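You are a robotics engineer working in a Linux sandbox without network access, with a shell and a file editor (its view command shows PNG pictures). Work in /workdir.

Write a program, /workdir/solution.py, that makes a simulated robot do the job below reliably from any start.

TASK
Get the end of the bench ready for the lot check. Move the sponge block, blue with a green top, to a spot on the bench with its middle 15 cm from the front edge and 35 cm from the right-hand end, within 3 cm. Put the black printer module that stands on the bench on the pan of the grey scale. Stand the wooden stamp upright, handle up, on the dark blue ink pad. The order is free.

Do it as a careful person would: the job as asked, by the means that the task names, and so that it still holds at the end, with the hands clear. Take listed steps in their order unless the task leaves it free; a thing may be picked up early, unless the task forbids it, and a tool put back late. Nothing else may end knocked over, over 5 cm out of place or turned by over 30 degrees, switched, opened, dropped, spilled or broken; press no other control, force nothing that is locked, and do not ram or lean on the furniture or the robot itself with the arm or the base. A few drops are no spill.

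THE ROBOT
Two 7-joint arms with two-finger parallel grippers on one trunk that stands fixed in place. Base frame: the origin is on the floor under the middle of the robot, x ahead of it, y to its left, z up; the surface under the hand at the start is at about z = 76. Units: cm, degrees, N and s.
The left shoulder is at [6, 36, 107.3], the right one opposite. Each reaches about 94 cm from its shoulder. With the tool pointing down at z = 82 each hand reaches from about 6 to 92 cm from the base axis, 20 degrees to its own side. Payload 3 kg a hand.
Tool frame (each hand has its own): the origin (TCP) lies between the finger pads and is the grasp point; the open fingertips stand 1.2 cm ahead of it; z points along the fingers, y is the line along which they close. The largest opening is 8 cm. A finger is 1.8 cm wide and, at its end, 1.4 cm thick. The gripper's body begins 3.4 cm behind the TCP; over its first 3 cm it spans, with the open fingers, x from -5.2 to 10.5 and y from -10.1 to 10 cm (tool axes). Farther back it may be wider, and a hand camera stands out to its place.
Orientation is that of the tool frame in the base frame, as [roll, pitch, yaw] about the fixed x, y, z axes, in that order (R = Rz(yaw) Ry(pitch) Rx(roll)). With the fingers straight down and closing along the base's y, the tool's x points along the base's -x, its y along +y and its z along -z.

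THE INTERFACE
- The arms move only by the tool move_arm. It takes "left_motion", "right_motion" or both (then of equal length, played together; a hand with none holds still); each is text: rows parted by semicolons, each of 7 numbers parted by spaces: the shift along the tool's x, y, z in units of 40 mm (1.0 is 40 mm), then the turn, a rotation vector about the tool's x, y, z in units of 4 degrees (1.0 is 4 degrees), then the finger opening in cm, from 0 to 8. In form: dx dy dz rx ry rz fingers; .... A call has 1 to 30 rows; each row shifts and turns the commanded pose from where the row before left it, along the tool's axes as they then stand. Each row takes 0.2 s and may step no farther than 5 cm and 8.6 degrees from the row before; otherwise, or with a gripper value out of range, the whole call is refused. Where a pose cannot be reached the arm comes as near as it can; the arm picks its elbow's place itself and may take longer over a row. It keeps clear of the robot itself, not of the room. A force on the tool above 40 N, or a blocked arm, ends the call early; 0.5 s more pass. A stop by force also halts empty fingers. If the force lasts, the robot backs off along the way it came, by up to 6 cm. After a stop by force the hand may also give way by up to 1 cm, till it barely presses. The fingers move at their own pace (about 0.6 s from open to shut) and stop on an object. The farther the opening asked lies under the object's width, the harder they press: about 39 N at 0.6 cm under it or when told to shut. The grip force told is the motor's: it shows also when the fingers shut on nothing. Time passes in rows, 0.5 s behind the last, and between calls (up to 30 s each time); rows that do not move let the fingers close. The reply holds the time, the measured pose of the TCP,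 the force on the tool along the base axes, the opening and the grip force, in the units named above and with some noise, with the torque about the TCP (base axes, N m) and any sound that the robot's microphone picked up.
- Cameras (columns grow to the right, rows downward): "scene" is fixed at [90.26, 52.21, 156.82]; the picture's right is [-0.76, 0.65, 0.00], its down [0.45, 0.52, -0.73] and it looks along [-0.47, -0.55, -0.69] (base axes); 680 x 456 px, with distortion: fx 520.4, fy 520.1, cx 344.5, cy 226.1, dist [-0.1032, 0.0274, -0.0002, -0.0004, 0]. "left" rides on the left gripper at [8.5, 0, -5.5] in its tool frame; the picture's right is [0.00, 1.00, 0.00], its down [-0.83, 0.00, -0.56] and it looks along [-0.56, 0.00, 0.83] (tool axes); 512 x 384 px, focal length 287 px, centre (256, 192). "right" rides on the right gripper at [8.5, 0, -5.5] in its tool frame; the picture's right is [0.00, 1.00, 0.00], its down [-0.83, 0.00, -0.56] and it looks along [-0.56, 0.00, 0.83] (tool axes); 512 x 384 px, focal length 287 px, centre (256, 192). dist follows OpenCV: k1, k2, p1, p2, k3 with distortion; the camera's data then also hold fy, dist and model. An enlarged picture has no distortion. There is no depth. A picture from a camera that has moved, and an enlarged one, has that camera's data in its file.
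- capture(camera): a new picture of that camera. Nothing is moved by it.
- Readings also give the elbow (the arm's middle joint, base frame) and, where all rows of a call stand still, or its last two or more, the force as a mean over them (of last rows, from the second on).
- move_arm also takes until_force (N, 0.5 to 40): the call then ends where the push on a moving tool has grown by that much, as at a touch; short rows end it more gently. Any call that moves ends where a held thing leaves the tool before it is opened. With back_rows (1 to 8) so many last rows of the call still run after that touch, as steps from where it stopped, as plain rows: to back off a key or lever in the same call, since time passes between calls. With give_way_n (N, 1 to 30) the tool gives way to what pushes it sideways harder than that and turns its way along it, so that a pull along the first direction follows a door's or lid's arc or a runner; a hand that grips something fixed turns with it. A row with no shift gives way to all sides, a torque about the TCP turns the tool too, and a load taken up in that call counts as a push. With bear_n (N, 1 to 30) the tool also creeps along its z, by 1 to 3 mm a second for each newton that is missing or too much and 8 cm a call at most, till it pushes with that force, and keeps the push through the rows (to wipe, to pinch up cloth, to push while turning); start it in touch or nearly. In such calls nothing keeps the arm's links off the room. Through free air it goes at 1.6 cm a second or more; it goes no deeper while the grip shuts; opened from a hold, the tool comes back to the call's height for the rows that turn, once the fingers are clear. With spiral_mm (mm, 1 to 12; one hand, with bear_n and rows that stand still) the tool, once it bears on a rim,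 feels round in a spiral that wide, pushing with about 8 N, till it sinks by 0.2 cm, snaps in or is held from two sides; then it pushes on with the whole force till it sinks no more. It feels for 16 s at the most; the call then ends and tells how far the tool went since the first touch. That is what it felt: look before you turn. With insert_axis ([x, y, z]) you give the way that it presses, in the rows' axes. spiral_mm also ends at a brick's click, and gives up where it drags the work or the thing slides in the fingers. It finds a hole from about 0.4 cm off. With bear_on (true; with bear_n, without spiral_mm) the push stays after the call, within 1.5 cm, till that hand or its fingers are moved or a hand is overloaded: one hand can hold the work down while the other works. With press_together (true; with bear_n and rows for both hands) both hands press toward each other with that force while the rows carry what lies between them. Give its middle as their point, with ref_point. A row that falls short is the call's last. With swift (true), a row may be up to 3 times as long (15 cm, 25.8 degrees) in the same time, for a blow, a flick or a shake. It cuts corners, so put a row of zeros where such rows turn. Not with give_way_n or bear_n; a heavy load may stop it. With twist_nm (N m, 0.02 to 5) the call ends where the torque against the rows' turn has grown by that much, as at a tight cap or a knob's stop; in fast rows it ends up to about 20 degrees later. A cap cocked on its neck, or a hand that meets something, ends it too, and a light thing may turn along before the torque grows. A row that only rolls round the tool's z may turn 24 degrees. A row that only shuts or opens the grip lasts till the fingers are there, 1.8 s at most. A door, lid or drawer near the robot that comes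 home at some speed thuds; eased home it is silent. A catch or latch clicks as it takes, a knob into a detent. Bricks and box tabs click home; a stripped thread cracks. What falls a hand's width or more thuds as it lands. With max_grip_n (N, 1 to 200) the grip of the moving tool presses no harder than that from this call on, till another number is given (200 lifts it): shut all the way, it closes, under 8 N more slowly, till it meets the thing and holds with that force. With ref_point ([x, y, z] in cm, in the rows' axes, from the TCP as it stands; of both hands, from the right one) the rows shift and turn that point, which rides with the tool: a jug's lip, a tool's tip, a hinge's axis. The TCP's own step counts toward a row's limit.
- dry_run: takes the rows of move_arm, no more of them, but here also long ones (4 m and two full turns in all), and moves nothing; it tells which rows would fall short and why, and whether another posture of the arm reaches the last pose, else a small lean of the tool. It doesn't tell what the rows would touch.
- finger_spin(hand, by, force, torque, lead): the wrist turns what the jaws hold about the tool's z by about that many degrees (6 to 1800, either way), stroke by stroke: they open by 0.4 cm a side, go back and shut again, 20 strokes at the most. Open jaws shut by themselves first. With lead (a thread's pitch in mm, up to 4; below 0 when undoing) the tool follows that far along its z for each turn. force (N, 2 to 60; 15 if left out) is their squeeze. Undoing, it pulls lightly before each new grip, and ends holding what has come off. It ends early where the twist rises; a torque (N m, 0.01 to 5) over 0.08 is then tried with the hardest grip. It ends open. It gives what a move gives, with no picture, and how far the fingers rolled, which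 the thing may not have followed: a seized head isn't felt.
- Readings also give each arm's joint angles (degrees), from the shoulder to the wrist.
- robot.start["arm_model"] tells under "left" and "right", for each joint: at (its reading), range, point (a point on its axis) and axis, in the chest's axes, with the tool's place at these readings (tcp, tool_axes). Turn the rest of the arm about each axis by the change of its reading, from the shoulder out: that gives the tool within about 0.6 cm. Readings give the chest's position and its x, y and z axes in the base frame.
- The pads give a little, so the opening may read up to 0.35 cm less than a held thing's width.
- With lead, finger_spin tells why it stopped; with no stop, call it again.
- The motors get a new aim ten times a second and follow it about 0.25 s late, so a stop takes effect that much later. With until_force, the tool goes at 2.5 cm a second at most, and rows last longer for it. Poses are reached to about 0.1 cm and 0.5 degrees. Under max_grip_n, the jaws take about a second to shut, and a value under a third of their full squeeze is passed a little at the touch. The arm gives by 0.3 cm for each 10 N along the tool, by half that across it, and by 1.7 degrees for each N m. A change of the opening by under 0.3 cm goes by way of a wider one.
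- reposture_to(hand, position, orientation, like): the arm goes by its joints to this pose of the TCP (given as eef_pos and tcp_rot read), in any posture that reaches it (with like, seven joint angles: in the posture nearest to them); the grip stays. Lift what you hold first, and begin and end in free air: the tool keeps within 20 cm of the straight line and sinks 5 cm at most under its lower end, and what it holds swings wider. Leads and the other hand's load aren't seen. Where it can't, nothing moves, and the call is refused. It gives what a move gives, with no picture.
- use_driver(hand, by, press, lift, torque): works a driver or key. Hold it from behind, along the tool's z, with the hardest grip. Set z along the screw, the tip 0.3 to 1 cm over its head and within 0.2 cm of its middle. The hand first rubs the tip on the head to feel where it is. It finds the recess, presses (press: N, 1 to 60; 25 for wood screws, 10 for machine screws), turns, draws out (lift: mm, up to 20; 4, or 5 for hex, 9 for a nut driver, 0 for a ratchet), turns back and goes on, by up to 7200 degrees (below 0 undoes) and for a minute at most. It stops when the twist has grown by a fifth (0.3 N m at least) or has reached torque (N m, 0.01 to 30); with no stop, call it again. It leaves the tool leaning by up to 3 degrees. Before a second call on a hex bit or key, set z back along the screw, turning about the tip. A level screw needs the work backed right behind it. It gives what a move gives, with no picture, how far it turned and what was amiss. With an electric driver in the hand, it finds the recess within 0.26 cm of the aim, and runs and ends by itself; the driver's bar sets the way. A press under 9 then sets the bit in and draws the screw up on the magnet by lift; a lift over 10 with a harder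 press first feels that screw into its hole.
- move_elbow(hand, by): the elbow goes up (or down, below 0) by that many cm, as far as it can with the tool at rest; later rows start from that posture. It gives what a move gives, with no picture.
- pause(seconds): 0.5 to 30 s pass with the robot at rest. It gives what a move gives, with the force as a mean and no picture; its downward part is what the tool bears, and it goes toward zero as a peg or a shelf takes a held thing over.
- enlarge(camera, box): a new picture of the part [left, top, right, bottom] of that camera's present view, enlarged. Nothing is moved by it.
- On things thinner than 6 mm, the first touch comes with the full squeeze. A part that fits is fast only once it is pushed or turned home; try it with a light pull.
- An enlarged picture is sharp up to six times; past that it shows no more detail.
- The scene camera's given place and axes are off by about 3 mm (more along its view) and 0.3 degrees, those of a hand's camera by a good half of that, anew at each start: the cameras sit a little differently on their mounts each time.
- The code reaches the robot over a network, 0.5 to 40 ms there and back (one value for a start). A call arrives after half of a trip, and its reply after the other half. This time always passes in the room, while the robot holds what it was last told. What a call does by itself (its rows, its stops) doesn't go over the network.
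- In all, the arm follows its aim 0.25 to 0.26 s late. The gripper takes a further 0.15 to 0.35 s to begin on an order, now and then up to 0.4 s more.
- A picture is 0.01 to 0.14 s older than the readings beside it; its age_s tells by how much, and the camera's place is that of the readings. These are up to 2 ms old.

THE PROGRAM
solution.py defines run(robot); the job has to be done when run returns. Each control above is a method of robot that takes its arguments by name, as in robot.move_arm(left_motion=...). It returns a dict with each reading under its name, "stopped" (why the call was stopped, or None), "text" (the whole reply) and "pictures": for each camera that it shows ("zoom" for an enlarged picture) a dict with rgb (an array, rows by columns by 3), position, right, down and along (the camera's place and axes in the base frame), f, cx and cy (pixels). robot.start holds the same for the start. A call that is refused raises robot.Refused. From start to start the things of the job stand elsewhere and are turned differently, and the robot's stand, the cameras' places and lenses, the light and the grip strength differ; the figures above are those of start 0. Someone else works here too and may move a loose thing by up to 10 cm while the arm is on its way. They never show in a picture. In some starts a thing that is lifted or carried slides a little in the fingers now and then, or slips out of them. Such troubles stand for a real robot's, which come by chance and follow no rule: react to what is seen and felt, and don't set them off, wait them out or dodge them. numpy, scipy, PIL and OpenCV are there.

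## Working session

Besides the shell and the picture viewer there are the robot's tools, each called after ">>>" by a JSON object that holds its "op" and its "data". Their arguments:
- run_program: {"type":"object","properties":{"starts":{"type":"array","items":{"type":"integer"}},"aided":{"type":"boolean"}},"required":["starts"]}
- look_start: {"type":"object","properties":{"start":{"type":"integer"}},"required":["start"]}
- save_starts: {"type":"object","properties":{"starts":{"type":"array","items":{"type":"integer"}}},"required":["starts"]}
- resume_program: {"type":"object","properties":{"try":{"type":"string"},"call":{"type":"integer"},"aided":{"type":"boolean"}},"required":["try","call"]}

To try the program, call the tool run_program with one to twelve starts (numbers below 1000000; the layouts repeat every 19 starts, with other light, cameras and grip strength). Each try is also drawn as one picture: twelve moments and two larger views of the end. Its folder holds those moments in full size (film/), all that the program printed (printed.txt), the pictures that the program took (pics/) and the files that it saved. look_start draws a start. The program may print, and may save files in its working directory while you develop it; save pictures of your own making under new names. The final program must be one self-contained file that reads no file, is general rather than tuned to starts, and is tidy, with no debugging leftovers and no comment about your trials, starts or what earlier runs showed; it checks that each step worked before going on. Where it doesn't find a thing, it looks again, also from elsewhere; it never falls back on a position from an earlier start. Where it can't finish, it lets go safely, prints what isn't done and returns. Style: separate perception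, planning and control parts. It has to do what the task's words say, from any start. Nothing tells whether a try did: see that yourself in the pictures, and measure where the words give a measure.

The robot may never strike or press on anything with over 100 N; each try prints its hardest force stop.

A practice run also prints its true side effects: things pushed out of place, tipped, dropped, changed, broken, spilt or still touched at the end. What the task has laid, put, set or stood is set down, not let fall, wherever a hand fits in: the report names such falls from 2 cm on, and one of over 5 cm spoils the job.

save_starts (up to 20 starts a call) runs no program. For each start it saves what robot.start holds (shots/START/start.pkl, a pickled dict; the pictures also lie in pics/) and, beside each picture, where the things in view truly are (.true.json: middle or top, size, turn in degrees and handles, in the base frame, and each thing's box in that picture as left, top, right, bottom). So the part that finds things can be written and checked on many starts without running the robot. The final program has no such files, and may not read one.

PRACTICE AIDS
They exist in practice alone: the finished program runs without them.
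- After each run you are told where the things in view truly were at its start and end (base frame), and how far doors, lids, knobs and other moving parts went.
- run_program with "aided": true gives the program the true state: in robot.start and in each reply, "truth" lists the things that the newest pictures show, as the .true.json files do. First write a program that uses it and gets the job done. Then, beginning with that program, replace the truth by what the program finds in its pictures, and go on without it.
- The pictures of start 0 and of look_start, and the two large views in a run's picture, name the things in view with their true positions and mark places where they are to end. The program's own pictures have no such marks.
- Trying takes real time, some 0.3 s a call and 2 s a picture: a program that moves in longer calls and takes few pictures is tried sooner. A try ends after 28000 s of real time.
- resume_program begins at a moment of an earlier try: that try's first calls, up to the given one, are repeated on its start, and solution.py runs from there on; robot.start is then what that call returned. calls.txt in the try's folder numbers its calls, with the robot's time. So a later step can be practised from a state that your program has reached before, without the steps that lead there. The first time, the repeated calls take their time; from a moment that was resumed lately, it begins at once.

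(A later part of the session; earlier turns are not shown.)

View /workdir/dev/t.png

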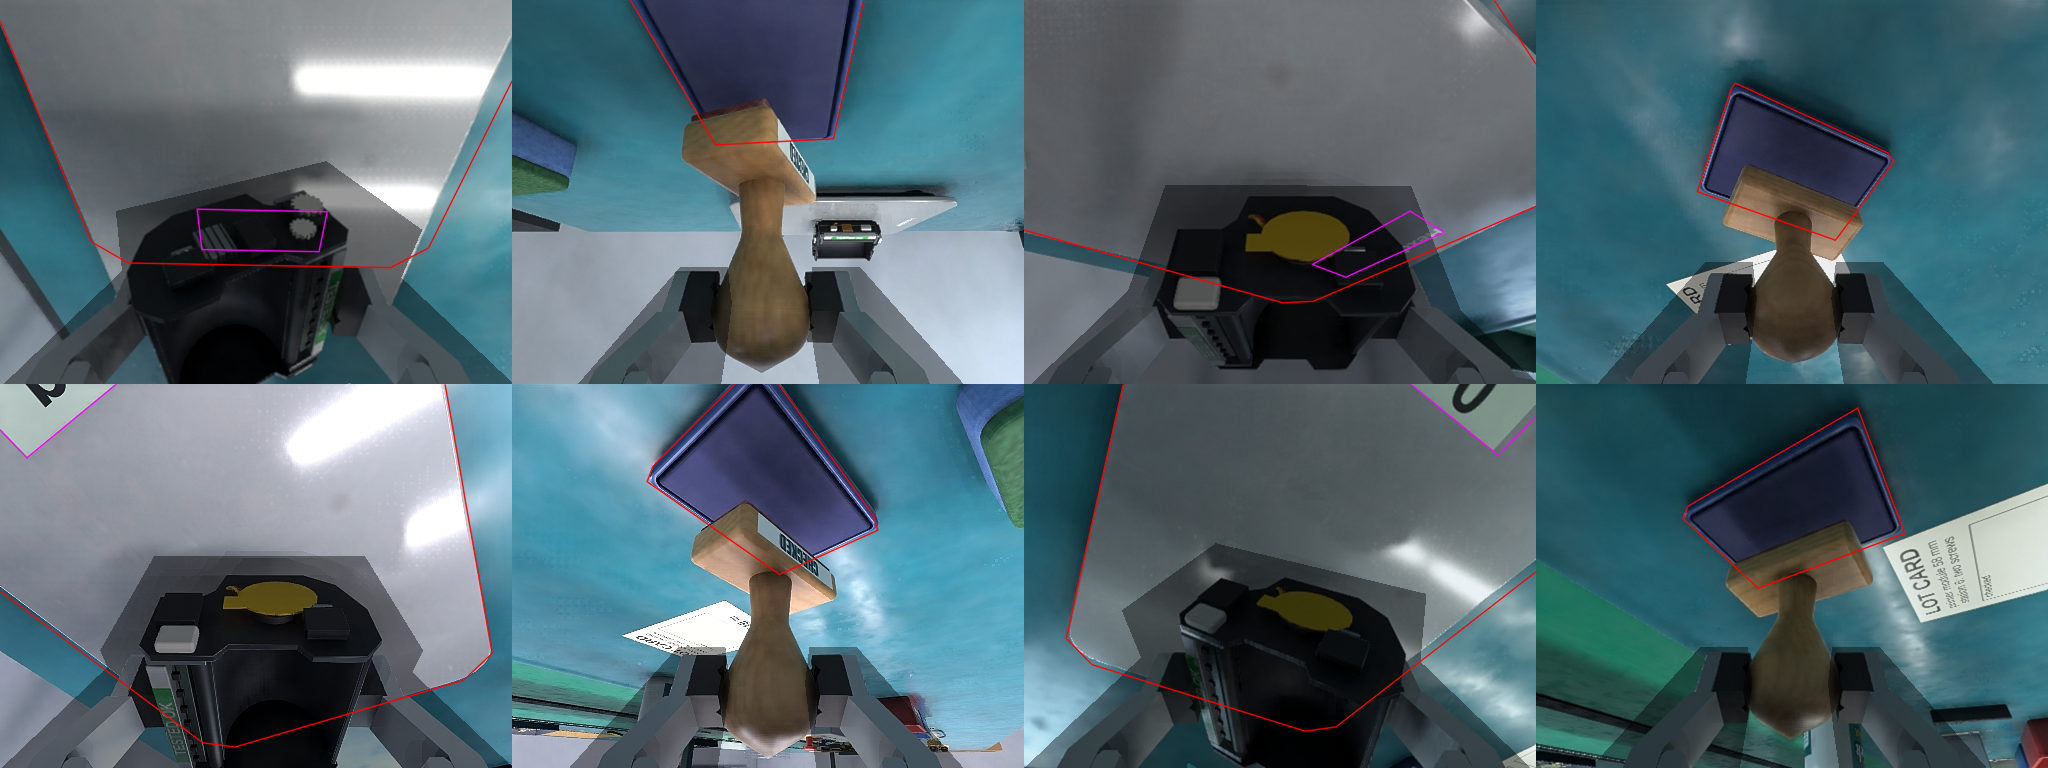

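```bash
cd /workdir; ls -la . src dev runs | head -80; cat src/0_head.py src/1_shapes.py
```

```text
.:
total 68
drwxr-xr-x  8 agent agent  4096 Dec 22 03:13 .
drwxr-xr-x 22 root  root   4096 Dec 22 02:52 ..
drwxr-xr-x  2 agent agent  4096 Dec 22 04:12 dev
drwxr-xr-x  2 agent agent  4096 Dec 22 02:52 pics
drwxr-xr-x 24 agent agent  4096 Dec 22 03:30 runs
drwxr-xr-x 21 agent agent  4096 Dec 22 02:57 shots
-rw-r--r--  1 agent agent 33550 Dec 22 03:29 solution.py
drwxr-xr-x  2 agent agent  4096 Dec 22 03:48 src
drwxr-xr-x  3 agent agent  4096 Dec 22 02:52 start0

dev:
total 18028
drwxr-xr-x 2 agent agent    4096 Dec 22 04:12 .
drwxr-xr-x 8 agent agent    4096 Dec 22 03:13 ..
-rw-r--r-- 1 agent agent    1468 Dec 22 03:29 aided.py
-rw-r--r-- 1 agent agent 1446010 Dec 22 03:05 b.png
-rw-r--r-- 1 agent agent    2009 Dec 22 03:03 base.py
-rw-r--r-- 1 agent agent 1033081 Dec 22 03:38 colors.pkl
-rw-r--r-- 1 agent agent    3481 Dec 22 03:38 colors.py
-rw-r--r-- 1 agent agent     573 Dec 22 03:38 data.py
-rw-r--r-- 1 agent agent    1133 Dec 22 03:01 e1.py
-rw-r--r-- 1 agent agent    1123 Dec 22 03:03 e2.py
-rw-r--r-- 1 agent agent     708 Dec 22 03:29 events.py
-rw-r--r-- 1 agent agent    2868 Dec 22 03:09 feas.py
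-rw-r--r-- 1 agent agent 1435939 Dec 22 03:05 g.png
-rw-r--r-- 1 agent agent    2979 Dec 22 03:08 kin0.py
-rw-r--r-- 1 agent agent     806 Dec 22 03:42 lib.py
-rw-r--r-- 1 agent agent  938556 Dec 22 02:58 m_left.jpg
-rw-r--r-- 1 agent agent  850582 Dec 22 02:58 m_right.jpg
-rw-r--r-- 1 agent agent 1657585 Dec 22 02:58 m_scene0.png
-rw-r--r-- 1 agent agent 1601117 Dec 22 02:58 m_scene1.png
-rw-r--r-- 1 agent agent 1724353 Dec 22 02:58 m_scene2.png
-rw-r--r-- 1 agent agent 1642453 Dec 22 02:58 m_scene3.png
-rw-r--r-- 1 agent agent 1250060 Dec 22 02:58 m_scene4.png
-rw-r--r-- 1 agent agent    2536 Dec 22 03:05 meas.py
-rw-r--r-- 1 agent agent    1396 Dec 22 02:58 mont.py
-rw-r--r-- 1 agent agent 1525250 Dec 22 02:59 o.png
-rw-r--r-- 1 agent agent    1312 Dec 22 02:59 ortho.py
-rw-r--r-- 1 agent agent 1370828 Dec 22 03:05 s.png
-rw-r--r-- 1 agent agent    1601 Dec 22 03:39 scatter.py
-rw-r--r-- 1 agent agent    1035 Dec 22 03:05 shelf.py
-rw-r--r-- 1 agent agent    2407 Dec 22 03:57 show.py
-rw-r--r-- 1 agent agent     156 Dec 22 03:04 shw.py
-rw-r--r-- 1 agent agent 1848018 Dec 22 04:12 t.png
-rw-r--r-- 1 agent agent    1509 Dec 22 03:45 tclose.py
-rw-r--r-- 1 agent agent    1386 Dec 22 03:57 tfalse.py
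-rw-r--r-- 1 agent agent    1184 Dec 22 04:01 theld.py
-rw-r--r-- 1 agent agent     620 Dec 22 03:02 tile.py
-rw-r--r-- 1 agent agent     803 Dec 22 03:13 tplan.py
-rw-r--r-- 1 agent agent     795 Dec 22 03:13 truthscene.py
-rw-r--r-- 1 agent agent    1515 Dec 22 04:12 tsupport.py
-rw-r--r-- 1 agent agent    1973 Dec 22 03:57 tsurvey.py

runs:
total 96
drwxr-xr-x 24 agent agent 4096 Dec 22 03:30 .
drwxr-xr-x  8 agent agent 4096 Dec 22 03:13 ..
drwxr-xr-x  3 agent agent 4096 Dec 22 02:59 002_start6
drwxr-xr-x  4 agent agent 4096 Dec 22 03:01 003_start16
drwxr-xr-x  4 agent agent 4096 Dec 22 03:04 004_start16
drwxr-xr-x  4 agent agent 4096 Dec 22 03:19 005_start0
drwxr-xr-x  4 agent agent 4096 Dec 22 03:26 006_start1
drwxr-xr-x  4 agent agent 4096 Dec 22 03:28 006_start12
drwxr-xr-x  4 agent agent 4096 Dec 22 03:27 006_start13
drwxr-xr-x  4 agent agent 4096 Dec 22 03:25 006_start16
drwxr-xr-x  4 agent agent 4096 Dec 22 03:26 006_start2
drwxr-xr-x  4 agent agent 4096 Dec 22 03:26 006_start3
drwxr-xr-x  4 agent agent 4096 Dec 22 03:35 007_start23
drwxr-xr-x  4 agent agent 4096 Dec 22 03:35 007_start24
drwxr-xr-x  4 agent agent 4096 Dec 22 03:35 007_start25
drwxr-xr-x  4 agent agent 4096 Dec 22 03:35 007_start26
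drwxr-xr-x  4 agent agent 4096 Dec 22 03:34 007_start27
drwxr-xr-x  4 agent agent 4096 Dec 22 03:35 007_start28
drwxr-xr-x  4 agent agent 4096 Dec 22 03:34 007_start29
drwxr-xr-x  4 agent agent 4096 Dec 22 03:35 007_start30
drwxr-xr-x  4 agent agent 4096 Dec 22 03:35 007_start31
drwxr-xr-x  4 agent agent 4096 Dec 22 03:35 007_start33
drwxr-xr-x  4 agent agent 4096 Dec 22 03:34 007_start34
"""Get the end of the bench ready for the lot check.

The sponge goes to a measured spot on the bench, the printer module on the pan of the
scale, and the stamp upright on the ink pad. The program works in rounds: survey the bench
with the hand cameras, pick a step that is not done, plan it, carry it out, survey again.

Parts: shapes and geometry, perception, planning, control, the job.
Lengths are in cm, angles in degrees (joint angles in radians), poses are 4 x 4 matrices.
"""
from copy import copy
from dataclasses import dataclass, field
from itertools import product

import cv2
import numpy as np
from scipy.spatial.transform import Rotation

BENCH_Z = 76.0
SPONGE_SPOT = (15.0, 35.0)  # from the front edge, from the right-hand end
SUPPORT = {"sponge": None, "module": "scale", "stamp": "pad"}  # what each has to end on
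HANDS = ("left", "right")


class Setback(Exception):
    """A step did not go as planned; the bench has to be looked at afresh."""


# ======================================================================================
# Geometry
# ======================================================================================

def shift(x=0.0, y=0.0, z=0.0):
    pose = np.eye(4)
    pose[:3, 3] = x, y, z
    return pose


def turn(axis, degrees):
    pose = np.eye(4)
    pose[:3, :3] = Rotation.from_euler(axis, degrees, degrees=True).as_matrix()
    return pose


def transform(pose, points):
    return np.asarray(points, float) @ np.swapaxes(pose[..., :3, :3], -1, -2) + pose[..., None, :3, 3]


def point_of(pose, point):
    return pose[:3, :3] @ np.asarray(point, float) + pose[:3, 3]


def rotation_between(a, b):
    """The turn, in base axes, that takes pose a to pose b."""
    return Rotation.from_matrix(b[..., :3, :3] @ np.swapaxes(a[..., :3, :3], -1, -2))


def distance(a, b):
    return np.linalg.norm(a[..., :3, 3] - b[..., :3, 3], axis=-1)


def bearing(vector):
    return np.degrees(np.arctan2(vector[..., 1], vector[..., 0]))


def lean(pose):
    """How far a thing's own z axis is from the vertical."""
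    return np.degrees(np.arccos(np.clip(pose[2, 2], -1, 1)))


def wrap(degrees, period=360.0):
    return (degrees + period / 2) % period - period / 2


def tool_pose(position, heading=0.0, tilt=0.0):
    """Fingers down, then tilted towards the heading; they close level, across the heading."""
    return shift(*position) @ turn("z", heading) @ turn("y", 180.0 - tilt)


def box_corners(low, high):
    return np.array(list(product(*zip(low, high))), float)


def box_edges(low, high, spacing=2.0):
    """Points along the twelve edges of a box."""
    ticks = [np.linspace(a, b, int(np.ceil((b - a) / spacing)) + 1) for a, b in zip(low, high)]
    grid = np.array(list(product(*ticks)))
    return grid[(np.isclose(grid, low) | np.isclose(grid, high)).sum(axis=1) >= 2]


# ======================================================================================
# Shapes. A thing's origin is the middle of its foot, x along its long side, z up.
# ======================================================================================

@dataclass(frozen=True)
class Block:
    """A box with rounded edges."""
    low: tuple
    high: tuple
    radius: float = 0.0

    def depth(self, points):
        """Signed distance of points, given in the block's frame."""
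        low, high = np.array(self.low), np.array(self.high)
        out = np.abs(points - (low + high) / 2) - (high - low) / 2 + self.radius
        return np.linalg.norm(np.maximum(out, 0), axis=-1) + np.minimum(out.max(axis=-1), 0) - self.radius


def slab(length, width, bottom, top, radius=0.0):
    return Block((-length / 2, -width / 2, bottom), (length / 2, width / 2, top), radius)


SOLIDS = {
    "sponge": [slab(9.0, 6.0, 0, 3.2)],
    "module": [slab(7.1, 6.0, 0, 3.2)],
    "stamp": [slab(6.2, 3.2, 0, 2.0), slab(3.1, 3.1, 2.0, 7.8, 1.5)],
    "pad": [slab(10.0, 7.0, 0, 1.2)],
    "scale": [slab(22.0, 17.0, 0, 1.8)],
    "brush": [slab(10.5, 2.1, 0, 2.1)],
    "bin": [slab(17.0, 12.5, 0, 5.5)],
    "bottle": [slab(10.5, 5.8, -3.0, 12.5, 2.4), slab(8.0, 5.0, 8.5, 15.5, 2.2), slab(4.4, 4.0, 10.0, 24.0, 1.8),
               Block((-5.9, -1.5, 19.6), (4.1, 1.5, 27.1), 0.5)],
}
KNOB_HEIGHT = 6.1
KNOB_WIDTH = 3.1
PAN_CENTRE = (1.8, 0.0, 1.8)  # x points away from the display
PAD_CENTRE = (0.0, 0.0, 1.2)

# Parts of the bench itself, measured from its front right corner.
POST = Block((66.5, 18.5, 0), (71.5, 23.5, 120))
SHELF = Block((78, 15, 45), (125, 300, 57))
CONTROL_BOX = Block((48, 94, 0), (64, 125, 10))


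def size_of(name):
    return np.ptp(outline(name), axis=0)


def outline(name):
    return np.vstack([box_edges(block.low, block.high) for block in SOLIDS[name]])


def middle_of(name, pose):
    return point_of(pose, (0, 0, size_of(name)[2] / 2))


def moved(name, old, new):
    return np.linalg.norm(middle_of(name, new) - middle_of(name, old))


def solid_around(name, pose, margin):
    """The corners of a box round a thing."""
    points = outline(name)
    return transform(pose, box_corners(points.min(axis=0) - margin, points.max(axis=0) + margin))


def gripper_blocks(opening):
    """The gripper in its tool frame: finger pads, finger stems, body, casing, camera."""
    blocks = []
    for side in (-1, 1):
        for half, reach, back, front in ((0.9, 1.4, -1.0, 1.2), (1.05, 2.5, -3.4, -2.2)):
            inner, outer = sorted((side * opening / 2, side * (opening / 2 + reach)))
            blocks.append(Block((-half, inner, back), (half, outer, front)))
    return blocks + [Block((-2.7, -10.1, -14.0), (2.7, 10.1, -3.4)), Block((-5.2, -1.7, -8.6), (-2.7, 1.7, -4.6)),
                     Block((7.6, -1.4, -8.4), (11.0, 1.4, -5.0))]


@dataclass
class Scene:
    """What is known of the bench: its front right corner and the poses of the things on it."""
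    corner: np.ndarray = None
    things: dict = field(default_factory=dict)

    def obstacles(self, ignore=()):
        found = [(pose, block) for name, pose in self.things.items() if name not in ignore for block in SOLIDS[name]]
        if self.corner is not None:
            found += [(self.corner, block) for block in (POST, SHELF, CONTROL_BOX)]
        return found

    def support_under(self, spot):
        """The scale or the pad, if one of them lies under a spot."""
        for name in ("scale", "pad"):
            if name in self.things:
                pose = self.things[name]
                if (np.abs((spot[:2] - pose[:2, 3]) @ pose[:2, :2]) < SOLIDS[name][0].high[:2]).all():
                    return name
        return None

    def ground(self, spot):
        name = self.support_under(spot)
        return BENCH_Z + (SOLIDS[name][0].high[2] if name else 0.0)

    def goal(self, name):
        """Where the middle of a thing's foot has to end, with the turn of what it rests on."""
        if name == "sponge":
            return self.corner @ shift(*SPONGE_SPOT)
        if name == "module":
            return self.things["scale"] @ shift(*PAN_CENTRE)
        return self.things["pad"] @ shift(*PAD_CENTRE)
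```

```bash
cd /workdir; cat src/2_see.py
```

```text
# ======================================================================================
# Perception. Each thing's known shape is fitted to the pixels of its colours in all views.
# ======================================================================================

# A pixel's shade is log(red / green), log(blue / green) and log(green / the bench's green),
# with the camera's colour cast taken out. A colour is a range of each of the three.
BENCH_SHADE = (-0.82, 0.13)
SHADE_BLUR = (0.06, 0.04, 0.12)
COLOURS = {
    "teal": ((-1.3, -0.3), (0.0, 0.22), (-9, 9)),
    "green": ((-0.75, -0.15), (-0.6, -0.11), (-1.6, 0.4)),
    "bright green": ((-1.6, -0.15), (-0.9, -0.03), (-0.5, 9)),
    "pale green": ((-0.25, -0.04), (-0.15, -0.01), (0.0, 9)),
    "blue": ((-0.75, -0.1), (0.24, 0.7), (-2.0, 0.3)),
    "violet": ((-0.36, 0.2), (0.23, 0.7), (-1.6, 0.4)),
    "wood": ((0.04, 0.6), (-0.8, -0.12), (-1.8, 0.7)),
    "red": ((0.35, 9), (-0.25, 0.3), (-9, 9)),
    "yellow": ((-0.2, 0.4), (-9, -0.4), (-9, 9)),
    "grey": ((-0.21, 0.14), (-0.14, 0.16), (-0.45, 9)),
    "charcoal": ((-0.48, 0.25), (-0.1, 0.22), (-9, -0.12)),
    "black": ((-0.38, 0.25), (-0.1, 0.3), (-9, -0.45)),
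    "deep shade": ((-0.6, 0.25), (-0.1, 0.3), (-9, -1.1)),
}
EDGE_SLOPE = 0.06  # change of log brightness per pixel that counts as an edge
EDGE_WEIGHT = 2.0
UPRIGHT_BONUS = 1.03
WORK_AREA = (2, 2), (74, 110)  # from the bench's front right corner


def box(length, width, bottom, top, x=0.0, y=0.0):
    return box_corners((x - length / 2, y - width / 2, bottom), (x + length / 2, y + width / 2, top))


def turned(*rings):
    """Points on a round or oval body, from its rings: (height, radius) or (height, two radii)."""
    angles = np.linspace(0, 2 * np.pi, 12, endpoint=False)
    return np.array([(ring[1] * np.cos(a), ring[-1] * np.sin(a), ring[0]) for ring in rings for a in angles])


@dataclass(eq=False)
class Part:
    """Convex pieces of a thing that show certain colours."""
    colours: tuple
    pieces: list
    weight: float = 1.0
    foreign: float = 0.35  # how much a colour counts against it that is neither its own nor the bench's


@dataclass
class Look:
    """How a thing appears."""
    body: Part
    quality: float                   # of a good fit
    marks: tuple = ()                # small parts that tell its front from its back
    edges: tuple = ()                # pairs of points on the sharp edges of its top
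    attitudes: tuple = (np.eye(4),)  # the ways it can rest, upright first
    lookalikes: tuple = ()           # things that could be taken for it


BENCH = Part(("teal",), [])
MODULE_PROFILE = ((-1.5, 0), (0.85, 0), (2.6, 1.05), (2.6, 2.7), (2.3, 3.15), (-2.45, 3.15), (-2.95, 2.65),
                  (-2.95, 1.55), (-2.4, 0.5))
LOOKS = {
    "bin": Look(Part(("red",), [box(17, 12.5, 0, 5.5)]), 0.8),
    "scale": Look(Part(("grey",), [np.vstack([box(22, 14, 0.5, 1.8), box(19, 17, 0.5, 1.8)])]), 0.75,
                  marks=(Part(("pale green",), [box(2.6, 6.0, 1.8, 1.8, x=-8.6)]),)),
    "pad": Look(Part(("violet",), [box(9.8, 6.8, 0, 1.1)], foreign=0.0), 0.45),
    "sponge": Look(Part(("green", "blue"), [box(9, 6, 0, 3.2)]), 0.8, attitudes=(np.eye(4), turn("x", 90))),
    "module": Look(Part(("black", "deep shade", "yellow"),
                        [np.array([(x, y, z) for x in (-3.35, 3.35) for y, z in MODULE_PROFILE])]), 0.4,
                   marks=(Part(("bright green",), [box(4.0, 0.5, 3.15, 3.15, y=2.3)], weight=3.0),),
                   edges=(*(((x, -2.4, 3.15), (x, 2.3, 3.15)) for x in (-3.25, 3.25)),
                          *(((x, 1.1, 3.15), (x, 2.4, 3.15)) for x in (-2.9, 2.9)),
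                          ((-3.0, -2.75, 2.7), (3.0, -2.75, 2.7)), ((-2.8, 2.0, 3.15), (2.8, 2.0, 3.15))),
                   attitudes=tuple(turn("x", roll) for roll in (0, -25, 27, 90, -90)), lookalikes=("bin",)),
    "stamp": Look(Part(("wood",), [box(6.0, 3.0, 0.3, 1.9), turned((2.0, 0.85), (4.2, 0.7)),
                                   turned((4.0, 0.7), (5.4, 1.4), (6.1, 1.52), (6.9, 1.35), (7.4, 0.9), (7.75, 0.3))]),
                  0.55, attitudes=(np.eye(4), turn("x", 90), turn("y", 106))),
    "brush": Look(Part(("charcoal",), [box(10.3, 0.7, 0, 0.9, y=-0.55), box(3.8, 1.1, 0.2, 0.7, x=3.0, y=0.4)]), 0.8,
                  lookalikes=("bin", "module")),
    "bottle": Look(Part(("grey",), [turned((10, 5.2, 2.9), (12, 4.5, 2.6), (14, 3.3, 2.3), (16, 2.2, 1.9)),
                                    turned((16, 2.2, 1.9), (18, 1.4), (20, 1.4)), box(8.8, 2.8, 22.5, 26.5, x=-0.4)]),
                   0.65, lookalikes=("scale",)),
}


def shades_of(rgb):
    red, green, blue = np.moveaxis(np.log(np.asarray(rgb, np.float32) + 8), -1, 0)
    shades = np.stack([red - green, blue - green, green])
    bench = shades[:, (shades[0] < -0.45) & (np.abs(shades[1] - BENCH_SHADE[1]) < 0.14) & (green > 4)]
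    if bench.shape[1] < 2000:
        return shades - np.float32((0, 0, np.median(green)))[:, None, None]
    cast = np.clip(np.percentile(bench[0], 25) - BENCH_SHADE[0], -0.08, 0.1), np.median(bench[1]) - BENCH_SHADE[1]
    return shades - np.float32((*cast, np.median(bench[2])))[:, None, None]


def grain_of(brightness):
    """For each pixel, the course of the edges near it, as the cosine and sine of twice their angle."""
    smooth = cv2.GaussianBlur(brightness, (0, 0), 0.8)
    slope = cv2.Sobel(smooth, -1, 1, 0, scale=1 / 8) + 1j * cv2.Sobel(smooth, -1, 0, 1, scale=1 / 8)
    grain = -slope ** 2 / (np.abs(slope) ** 2 + EDGE_SLOPE ** 2)
    return cv2.GaussianBlur(np.float32(np.dstack([grain.real, grain.imag])), (0, 0), 1.5)


class View:
    """A hand camera's picture, less what the fingers cover."""

    def __init__(self, picture, tool, opening):
        self.origin = np.array(picture["position"], float)
        self.axes = np.array([picture["right"], picture["down"], picture["along"]], float)
        self.focal, self.centre = picture["f"], np.array([picture["cx"], picture["cy"]])
        self.shades = shades_of(picture["rgb"])
        self.grain = grain_of(self.shades[2])
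        self.cache = {}
        fingers = [np.vstack([box(2.0, 1.6, -0.6, 1.25, y=side * (opening / 2 + 0.75)),
                              box(2.6, 3.2, -3.4, -3.4, y=side * (opening / 2 + 1.7))]) for side in (-1, 1)]
        self.clear = np.ones(self.shades.shape[1:], np.float32)
        self.clear = self.without([transform(tool, finger) for finger in fingers]).clear

    def project(self, points):
        """Pixels of points; those behind the camera land far outside the picture."""
        seen = (points - self.origin) @ self.axes.T
        return self.centre + self.focal * seen[..., :2] / np.maximum(seen[..., 2:], 0.5)

    def silhouette(self, pieces, margin=0):
        """The window of the picture that convex pieces cover, and their mask in it."""
        outlines = [self.project(piece) for piece in pieces]
        every, limit = np.concatenate(outlines), self.clear.shape[::-1]
        low = np.clip(every.min(axis=0) - margin, 0, limit).astype(int)
        high = np.clip(every.max(axis=0) + margin + 2, 0, limit).astype(int)
        mask = np.zeros((high - low)[::-1], np.uint8)
        for pixels in outlines if mask.size else ():
            cv2.fillConvexPoly(mask, cv2.convexHull(((pixels - low) * 16).astype(np.int32)), 1, shift=4)
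        return (slice(low[1], high[1]), slice(low[0], high[0])), mask

    def without(self, pieces):
        """The same view with some convex pieces blanked out."""
        view = copy(self)
        view.clear, view.cache = self.clear.copy(), {}
        for piece in pieces:
            window, mask = self.silhouette([piece])
            view.clear[window] *= 1 - mask
        return view

    def on_bench(self, corner):
        """The same view with the floor, the robot and the bench's control box blanked out."""
        rows, columns = np.indices(self.clear.shape)
        rays = np.dstack([columns - self.centre[0], rows - self.centre[1], np.full(rows.shape, self.focal)]) @ self.axes
        ground = self.origin + rays * (BENCH_Z - self.origin[2]) / np.minimum(rays[..., 2:], -1.0)
        view = self.without([transform(corner, box_corners(CONTROL_BOX.low, CONTROL_BOX.high))])
        view.clear *= (transform(np.linalg.inv(corner), ground)[..., :2] > 0).all(axis=-1)
        return view

    def likeness(self, colour):
        """0 to 1 for each pixel."""
        inside = [np.minimum(shade - low, high - shade) / blur
                  for shade, (low, high), blur in zip(self.shades, COLOURS[colour], SHADE_BLUR)]
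        return np.clip(0.5 + np.minimum.reduce(inside) / 2, 0, 1)

    def evidence(self, part):
        """For each pixel: 1 in a part's colours, -1 on the bare bench, 0 where blanked out."""
        if part not in self.cache:
            own = np.maximum.reduce([self.likeness(colour) for colour in part.colours])
            against = part.foreign + (1 - part.foreign) * self.likeness("teal")
            self.cache[part] = (own - (1 - own) * against) * self.clear
        return self.cache[part]

    def sample(self, image, points):
        pixels = self.project(points).astype(np.float32)
        return cv2.remap(image, pixels[..., 0], pixels[..., 1], cv2.INTER_LINEAR)

    def edge_match(self, edges):
        """How well the picture's edges run along some lines, counted as strips of pixels 1 cm wide."""
        points = np.linspace(edges[:, 0], edges[:, 1], 12, axis=1)
        grain = (self.sample(self.grain, points) * self.sample(self.clear, points)[..., None]).mean(axis=1) @ (1, 1j)
        course = (self.project(edges[:, 1]) - self.project(edges[:, 0])) @ (1, 1j)
        width = self.focal / np.linalg.norm(edges[0, 0] - self.origin)
        return width * (grain * np.abs(course) * np.exp(-2j * np.angle(course))).real.sum()


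def grid_of(low, high, spacing):
    x, y = np.meshgrid(*(np.arange(a, b, spacing) for a, b in zip(low, high)), indexing="ij")
    return np.dstack([x, y, np.zeros_like(x)])


def overhead(views, part, points):
    """The evidence for a part at a grid of points, as a mean over the views that show them."""
    total = sum(view.sample(view.evidence(part), points) for view in views)
    return total / np.maximum(sum(view.sample(view.clear, points) for view in views), 1)


def climb(score, place, moves, step, last):
    """Raise a score by the given moves, in ever smaller steps; returns the score and the place."""
    best = score(place)
    while step >= last:
        before = best
        for move in (*moves, *-moves):
            value = score(place + step * move)
            if value > best:
                best, place = value, place + step * move
        step *= 1.0 if best > before else 0.5
    return best, place


def first_item(pair):
    return pair[0]


def find_corner(views):
    """The bench's front right corner, or None. It is first taken as the tip of the quarter plane
    that holds the most bench, then fitted to the two edges."""
    grid = grid_of((4, -70), (62, 12), 0.5)
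    held = overhead(views, BENCH, grid + (0, 0, BENCH_Z))[::-1, ::-1].cumsum(axis=0).cumsum(axis=1)[::-1, ::-1]
    tip = grid[np.unravel_index(held.argmax(), held.shape)]
    bands = (grid_of((0.1, 2), (2.5, 70), 0.2), (-1, 1, 1)), (grid_of((2, 0.1), (35, 2.5), 0.2), (1, -1, 1))

    def frame(place):
        return shift(*place[:2], BENCH_Z) @ turn("z", place[2])

    def contrasts(place):
        return [overhead(views, BENCH, transform(frame(place), band)).mean()
                - overhead(views, BENCH, transform(frame(place), band * mirror)).mean() for band, mirror in bands]

    _, place = climb(lambda place: sum(contrasts(place)), tip, np.eye(3), 1.0, 0.03)
    return frame(place) if min(contrasts(place)) > 0.6 else None


class Finder:
    """Fits one thing to some views. A place is (x, y) of the thing's middle and its turn."""

    def __init__(self, views, scene, name):
        self.scene, self.name, self.look = scene, name, LOOKS[name]
        blanks = [solid_around(other, scene.things[other], 1.5) for other in self.look.lookalikes
                  if other in scene.things]
        self.views = [view.without(blanks) for view in views]
        self.middle = middle_of(name, np.eye(4))
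        self.points = np.vstack([*self.look.body.pieces, (0, 0, 0)])

    def pose_at(self, place, attitude):
        """The pose of the thing, resting on what lies under a place."""
        cos, sin = np.cos(np.radians(place[2])), np.sin(np.radians(place[2]))
        pose = np.array([(cos, -sin, 0, 0), (sin, cos, 0, 0), (0, 0, 1, 0), (0, 0, 0, 1)]) @ attitude
        pose[:2, 3] = place[:2] - pose[:2, :3] @ self.middle
        ground = self.scene.ground(place[:2]) if self.name in SUPPORT else BENCH_Z
        pose[2, 3] = ground - (self.points @ pose[2, :3]).min()
        return pose

    def score(self, pose, with_edges=False):
        total = 0.0
        for part in (self.look.body, *self.look.marks):
            pieces = [transform(pose, piece) for piece in part.pieces]
            for view in self.views:
                window, mask = view.silhouette(pieces)
                total += part.weight * (view.evidence(part)[window] * mask).sum()
        if with_edges and self.look.edges:
            total += EDGE_WEIGHT * sum(view.edge_match(transform(pose, self.look.edges)) for view in self.views)
        return total

    def quality(self, pose):
        """About 1 if the thing's colours fill its outline and end there; 0 if it is hardly in view."""
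        pieces = [transform(pose, piece) for piece in self.look.body.pieces]
        total = area = shown = 0.0
        for view in self.views:
            whole = cv2.contourArea(cv2.convexHull(view.project(np.vstack(pieces)).astype(np.float32)))
            rim = int(np.clip(np.sqrt(whole) / 8, 2, 20))
            window, mask = view.silhouette(pieces, margin=rim)
            if mask.any():
                around = cv2.dilate(mask, np.ones((2 * rim + 1, 2 * rim + 1), np.uint8)) - mask
                evidence, visible = view.evidence(self.look.body)[window], (view.clear[window] * mask).sum()
                total += (evidence * mask).sum() - (np.maximum(evidence, 0) * around).sum()
                area += visible
                shown += visible / max(whole, 1.0)
        return total / max(area, 1.0) / self.look.quality * min(shown / 0.4, 1.0)

    def refine(self, place, attitude, fine=False):
        return climb(lambda place: self.score(self.pose_at(place, attitude), fine), place, np.diag((1, 1, 14)),
                     *((0.4, 0.04) if fine else (1.0, 0.2)))

    def fit_at(self, spot):
        """The best pose near a spot, over all turns and ways to rest."""
        fits = []
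        for attitude in self.look.attitudes:
            places = [np.array((*spot, yaw)) for yaw in range(0, 360, 30)]
            _, place = self.refine(max(places, key=lambda place: self.score(self.pose_at(place, attitude))), attitude)
            rough = sorted((self.refine(place + (0, 0, yaw), attitude) for yaw in range(0, 360, 90)), key=first_item)
            score, place = max((self.refine(place, attitude, fine=True) for _, place in rough[-2:]), key=first_item)
            fits.append((score * (1 if fits else UPRIGHT_BONUS), self.pose_at(place, attitude)))
        self.fits = fits
        return max(fits, key=first_item)[1]

    def spots(self):
        """The spots on the bench where the thing's colours are thickest, the best first."""
        grid = transform(self.scene.corner, grid_of(*WORK_AREA, 1.0))
        heights = [piece[:, 2].mean() for piece in self.look.body.pieces]
        colour = sum(overhead(self.views, self.look.body, grid + (0, 0, height)) for height in heights) / len(heights)
        colour = cv2.GaussianBlur(np.maximum(colour, 0), (0, 0), size_of(self.name)[1] / 3)
        peaks = (colour == cv2.dilate(colour, np.ones((9, 9), np.uint8))) & (colour > 0.05)
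        return grid[peaks][np.argsort(-colour[peaks])[:8], :2]

    def search(self):
        """The thing's pose, wherever it is on the bench, or None."""
        best, least = None, 0.6
        for spot in self.spots():
            pose = self.fit_at(spot)
            quality = self.quality(pose)
            if quality > least:
                best, least = pose, quality
            if least > 0.85:
                break
        return best


def read_scene(views, before):
    """The bench's corner and all things that the views show. A thing that has stayed as it was
    keeps the pose known before, which may have been measured from nearer."""
    scene = Scene(find_corner(views) if before.corner is None else before.corner)
    if scene.corner is None:
        return scene
    views = [view.on_bench(scene.corner) for view in views]
    for name in LOOKS:
        pose, old = Finder(views, scene, name).search(), before.things.get(name)
        if pose is not None:
            stayed = (name in SUPPORT and old is not None and moved(name, old, pose) < 1.2
                      and abs(lean(old) - lean(pose)) < 40)
            scene.things[name] = old if stayed else pose
    return scene


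def locate(view, scene, name):
    """A thing's pose from one near view, or None."""
    return Finder([view.on_bench(scene.corner)], scene, name).search()


def locate_support(view, scene, name):
    """The pose of the scale or the pad from a view that shows only part of it, or None.
    The known pose stands unless another fits clearly better."""
    finder, old = Finder([view.on_bench(scene.corner)], scene, name), scene.things[name]
    new = max((finder.fit_at(spot) for spot in (old[:2, 3], *finder.spots()[:2])), key=finder.score)
    if finder.score(new) < 1500:
        return None
    return old if finder.score(old) > 0.85 * finder.score(new) or distance(old, new) < 1.0 else new


def swing_in_hand(view, tool, load):
    """How far a held thing has swung about the line between the pads."""
    finder = Finder([view], Scene(), load.name)
    return max(np.arange(-100, 101, 2.5), key=lambda angle: finder.score(tool @ turn("y", angle) @ load.pose))
```

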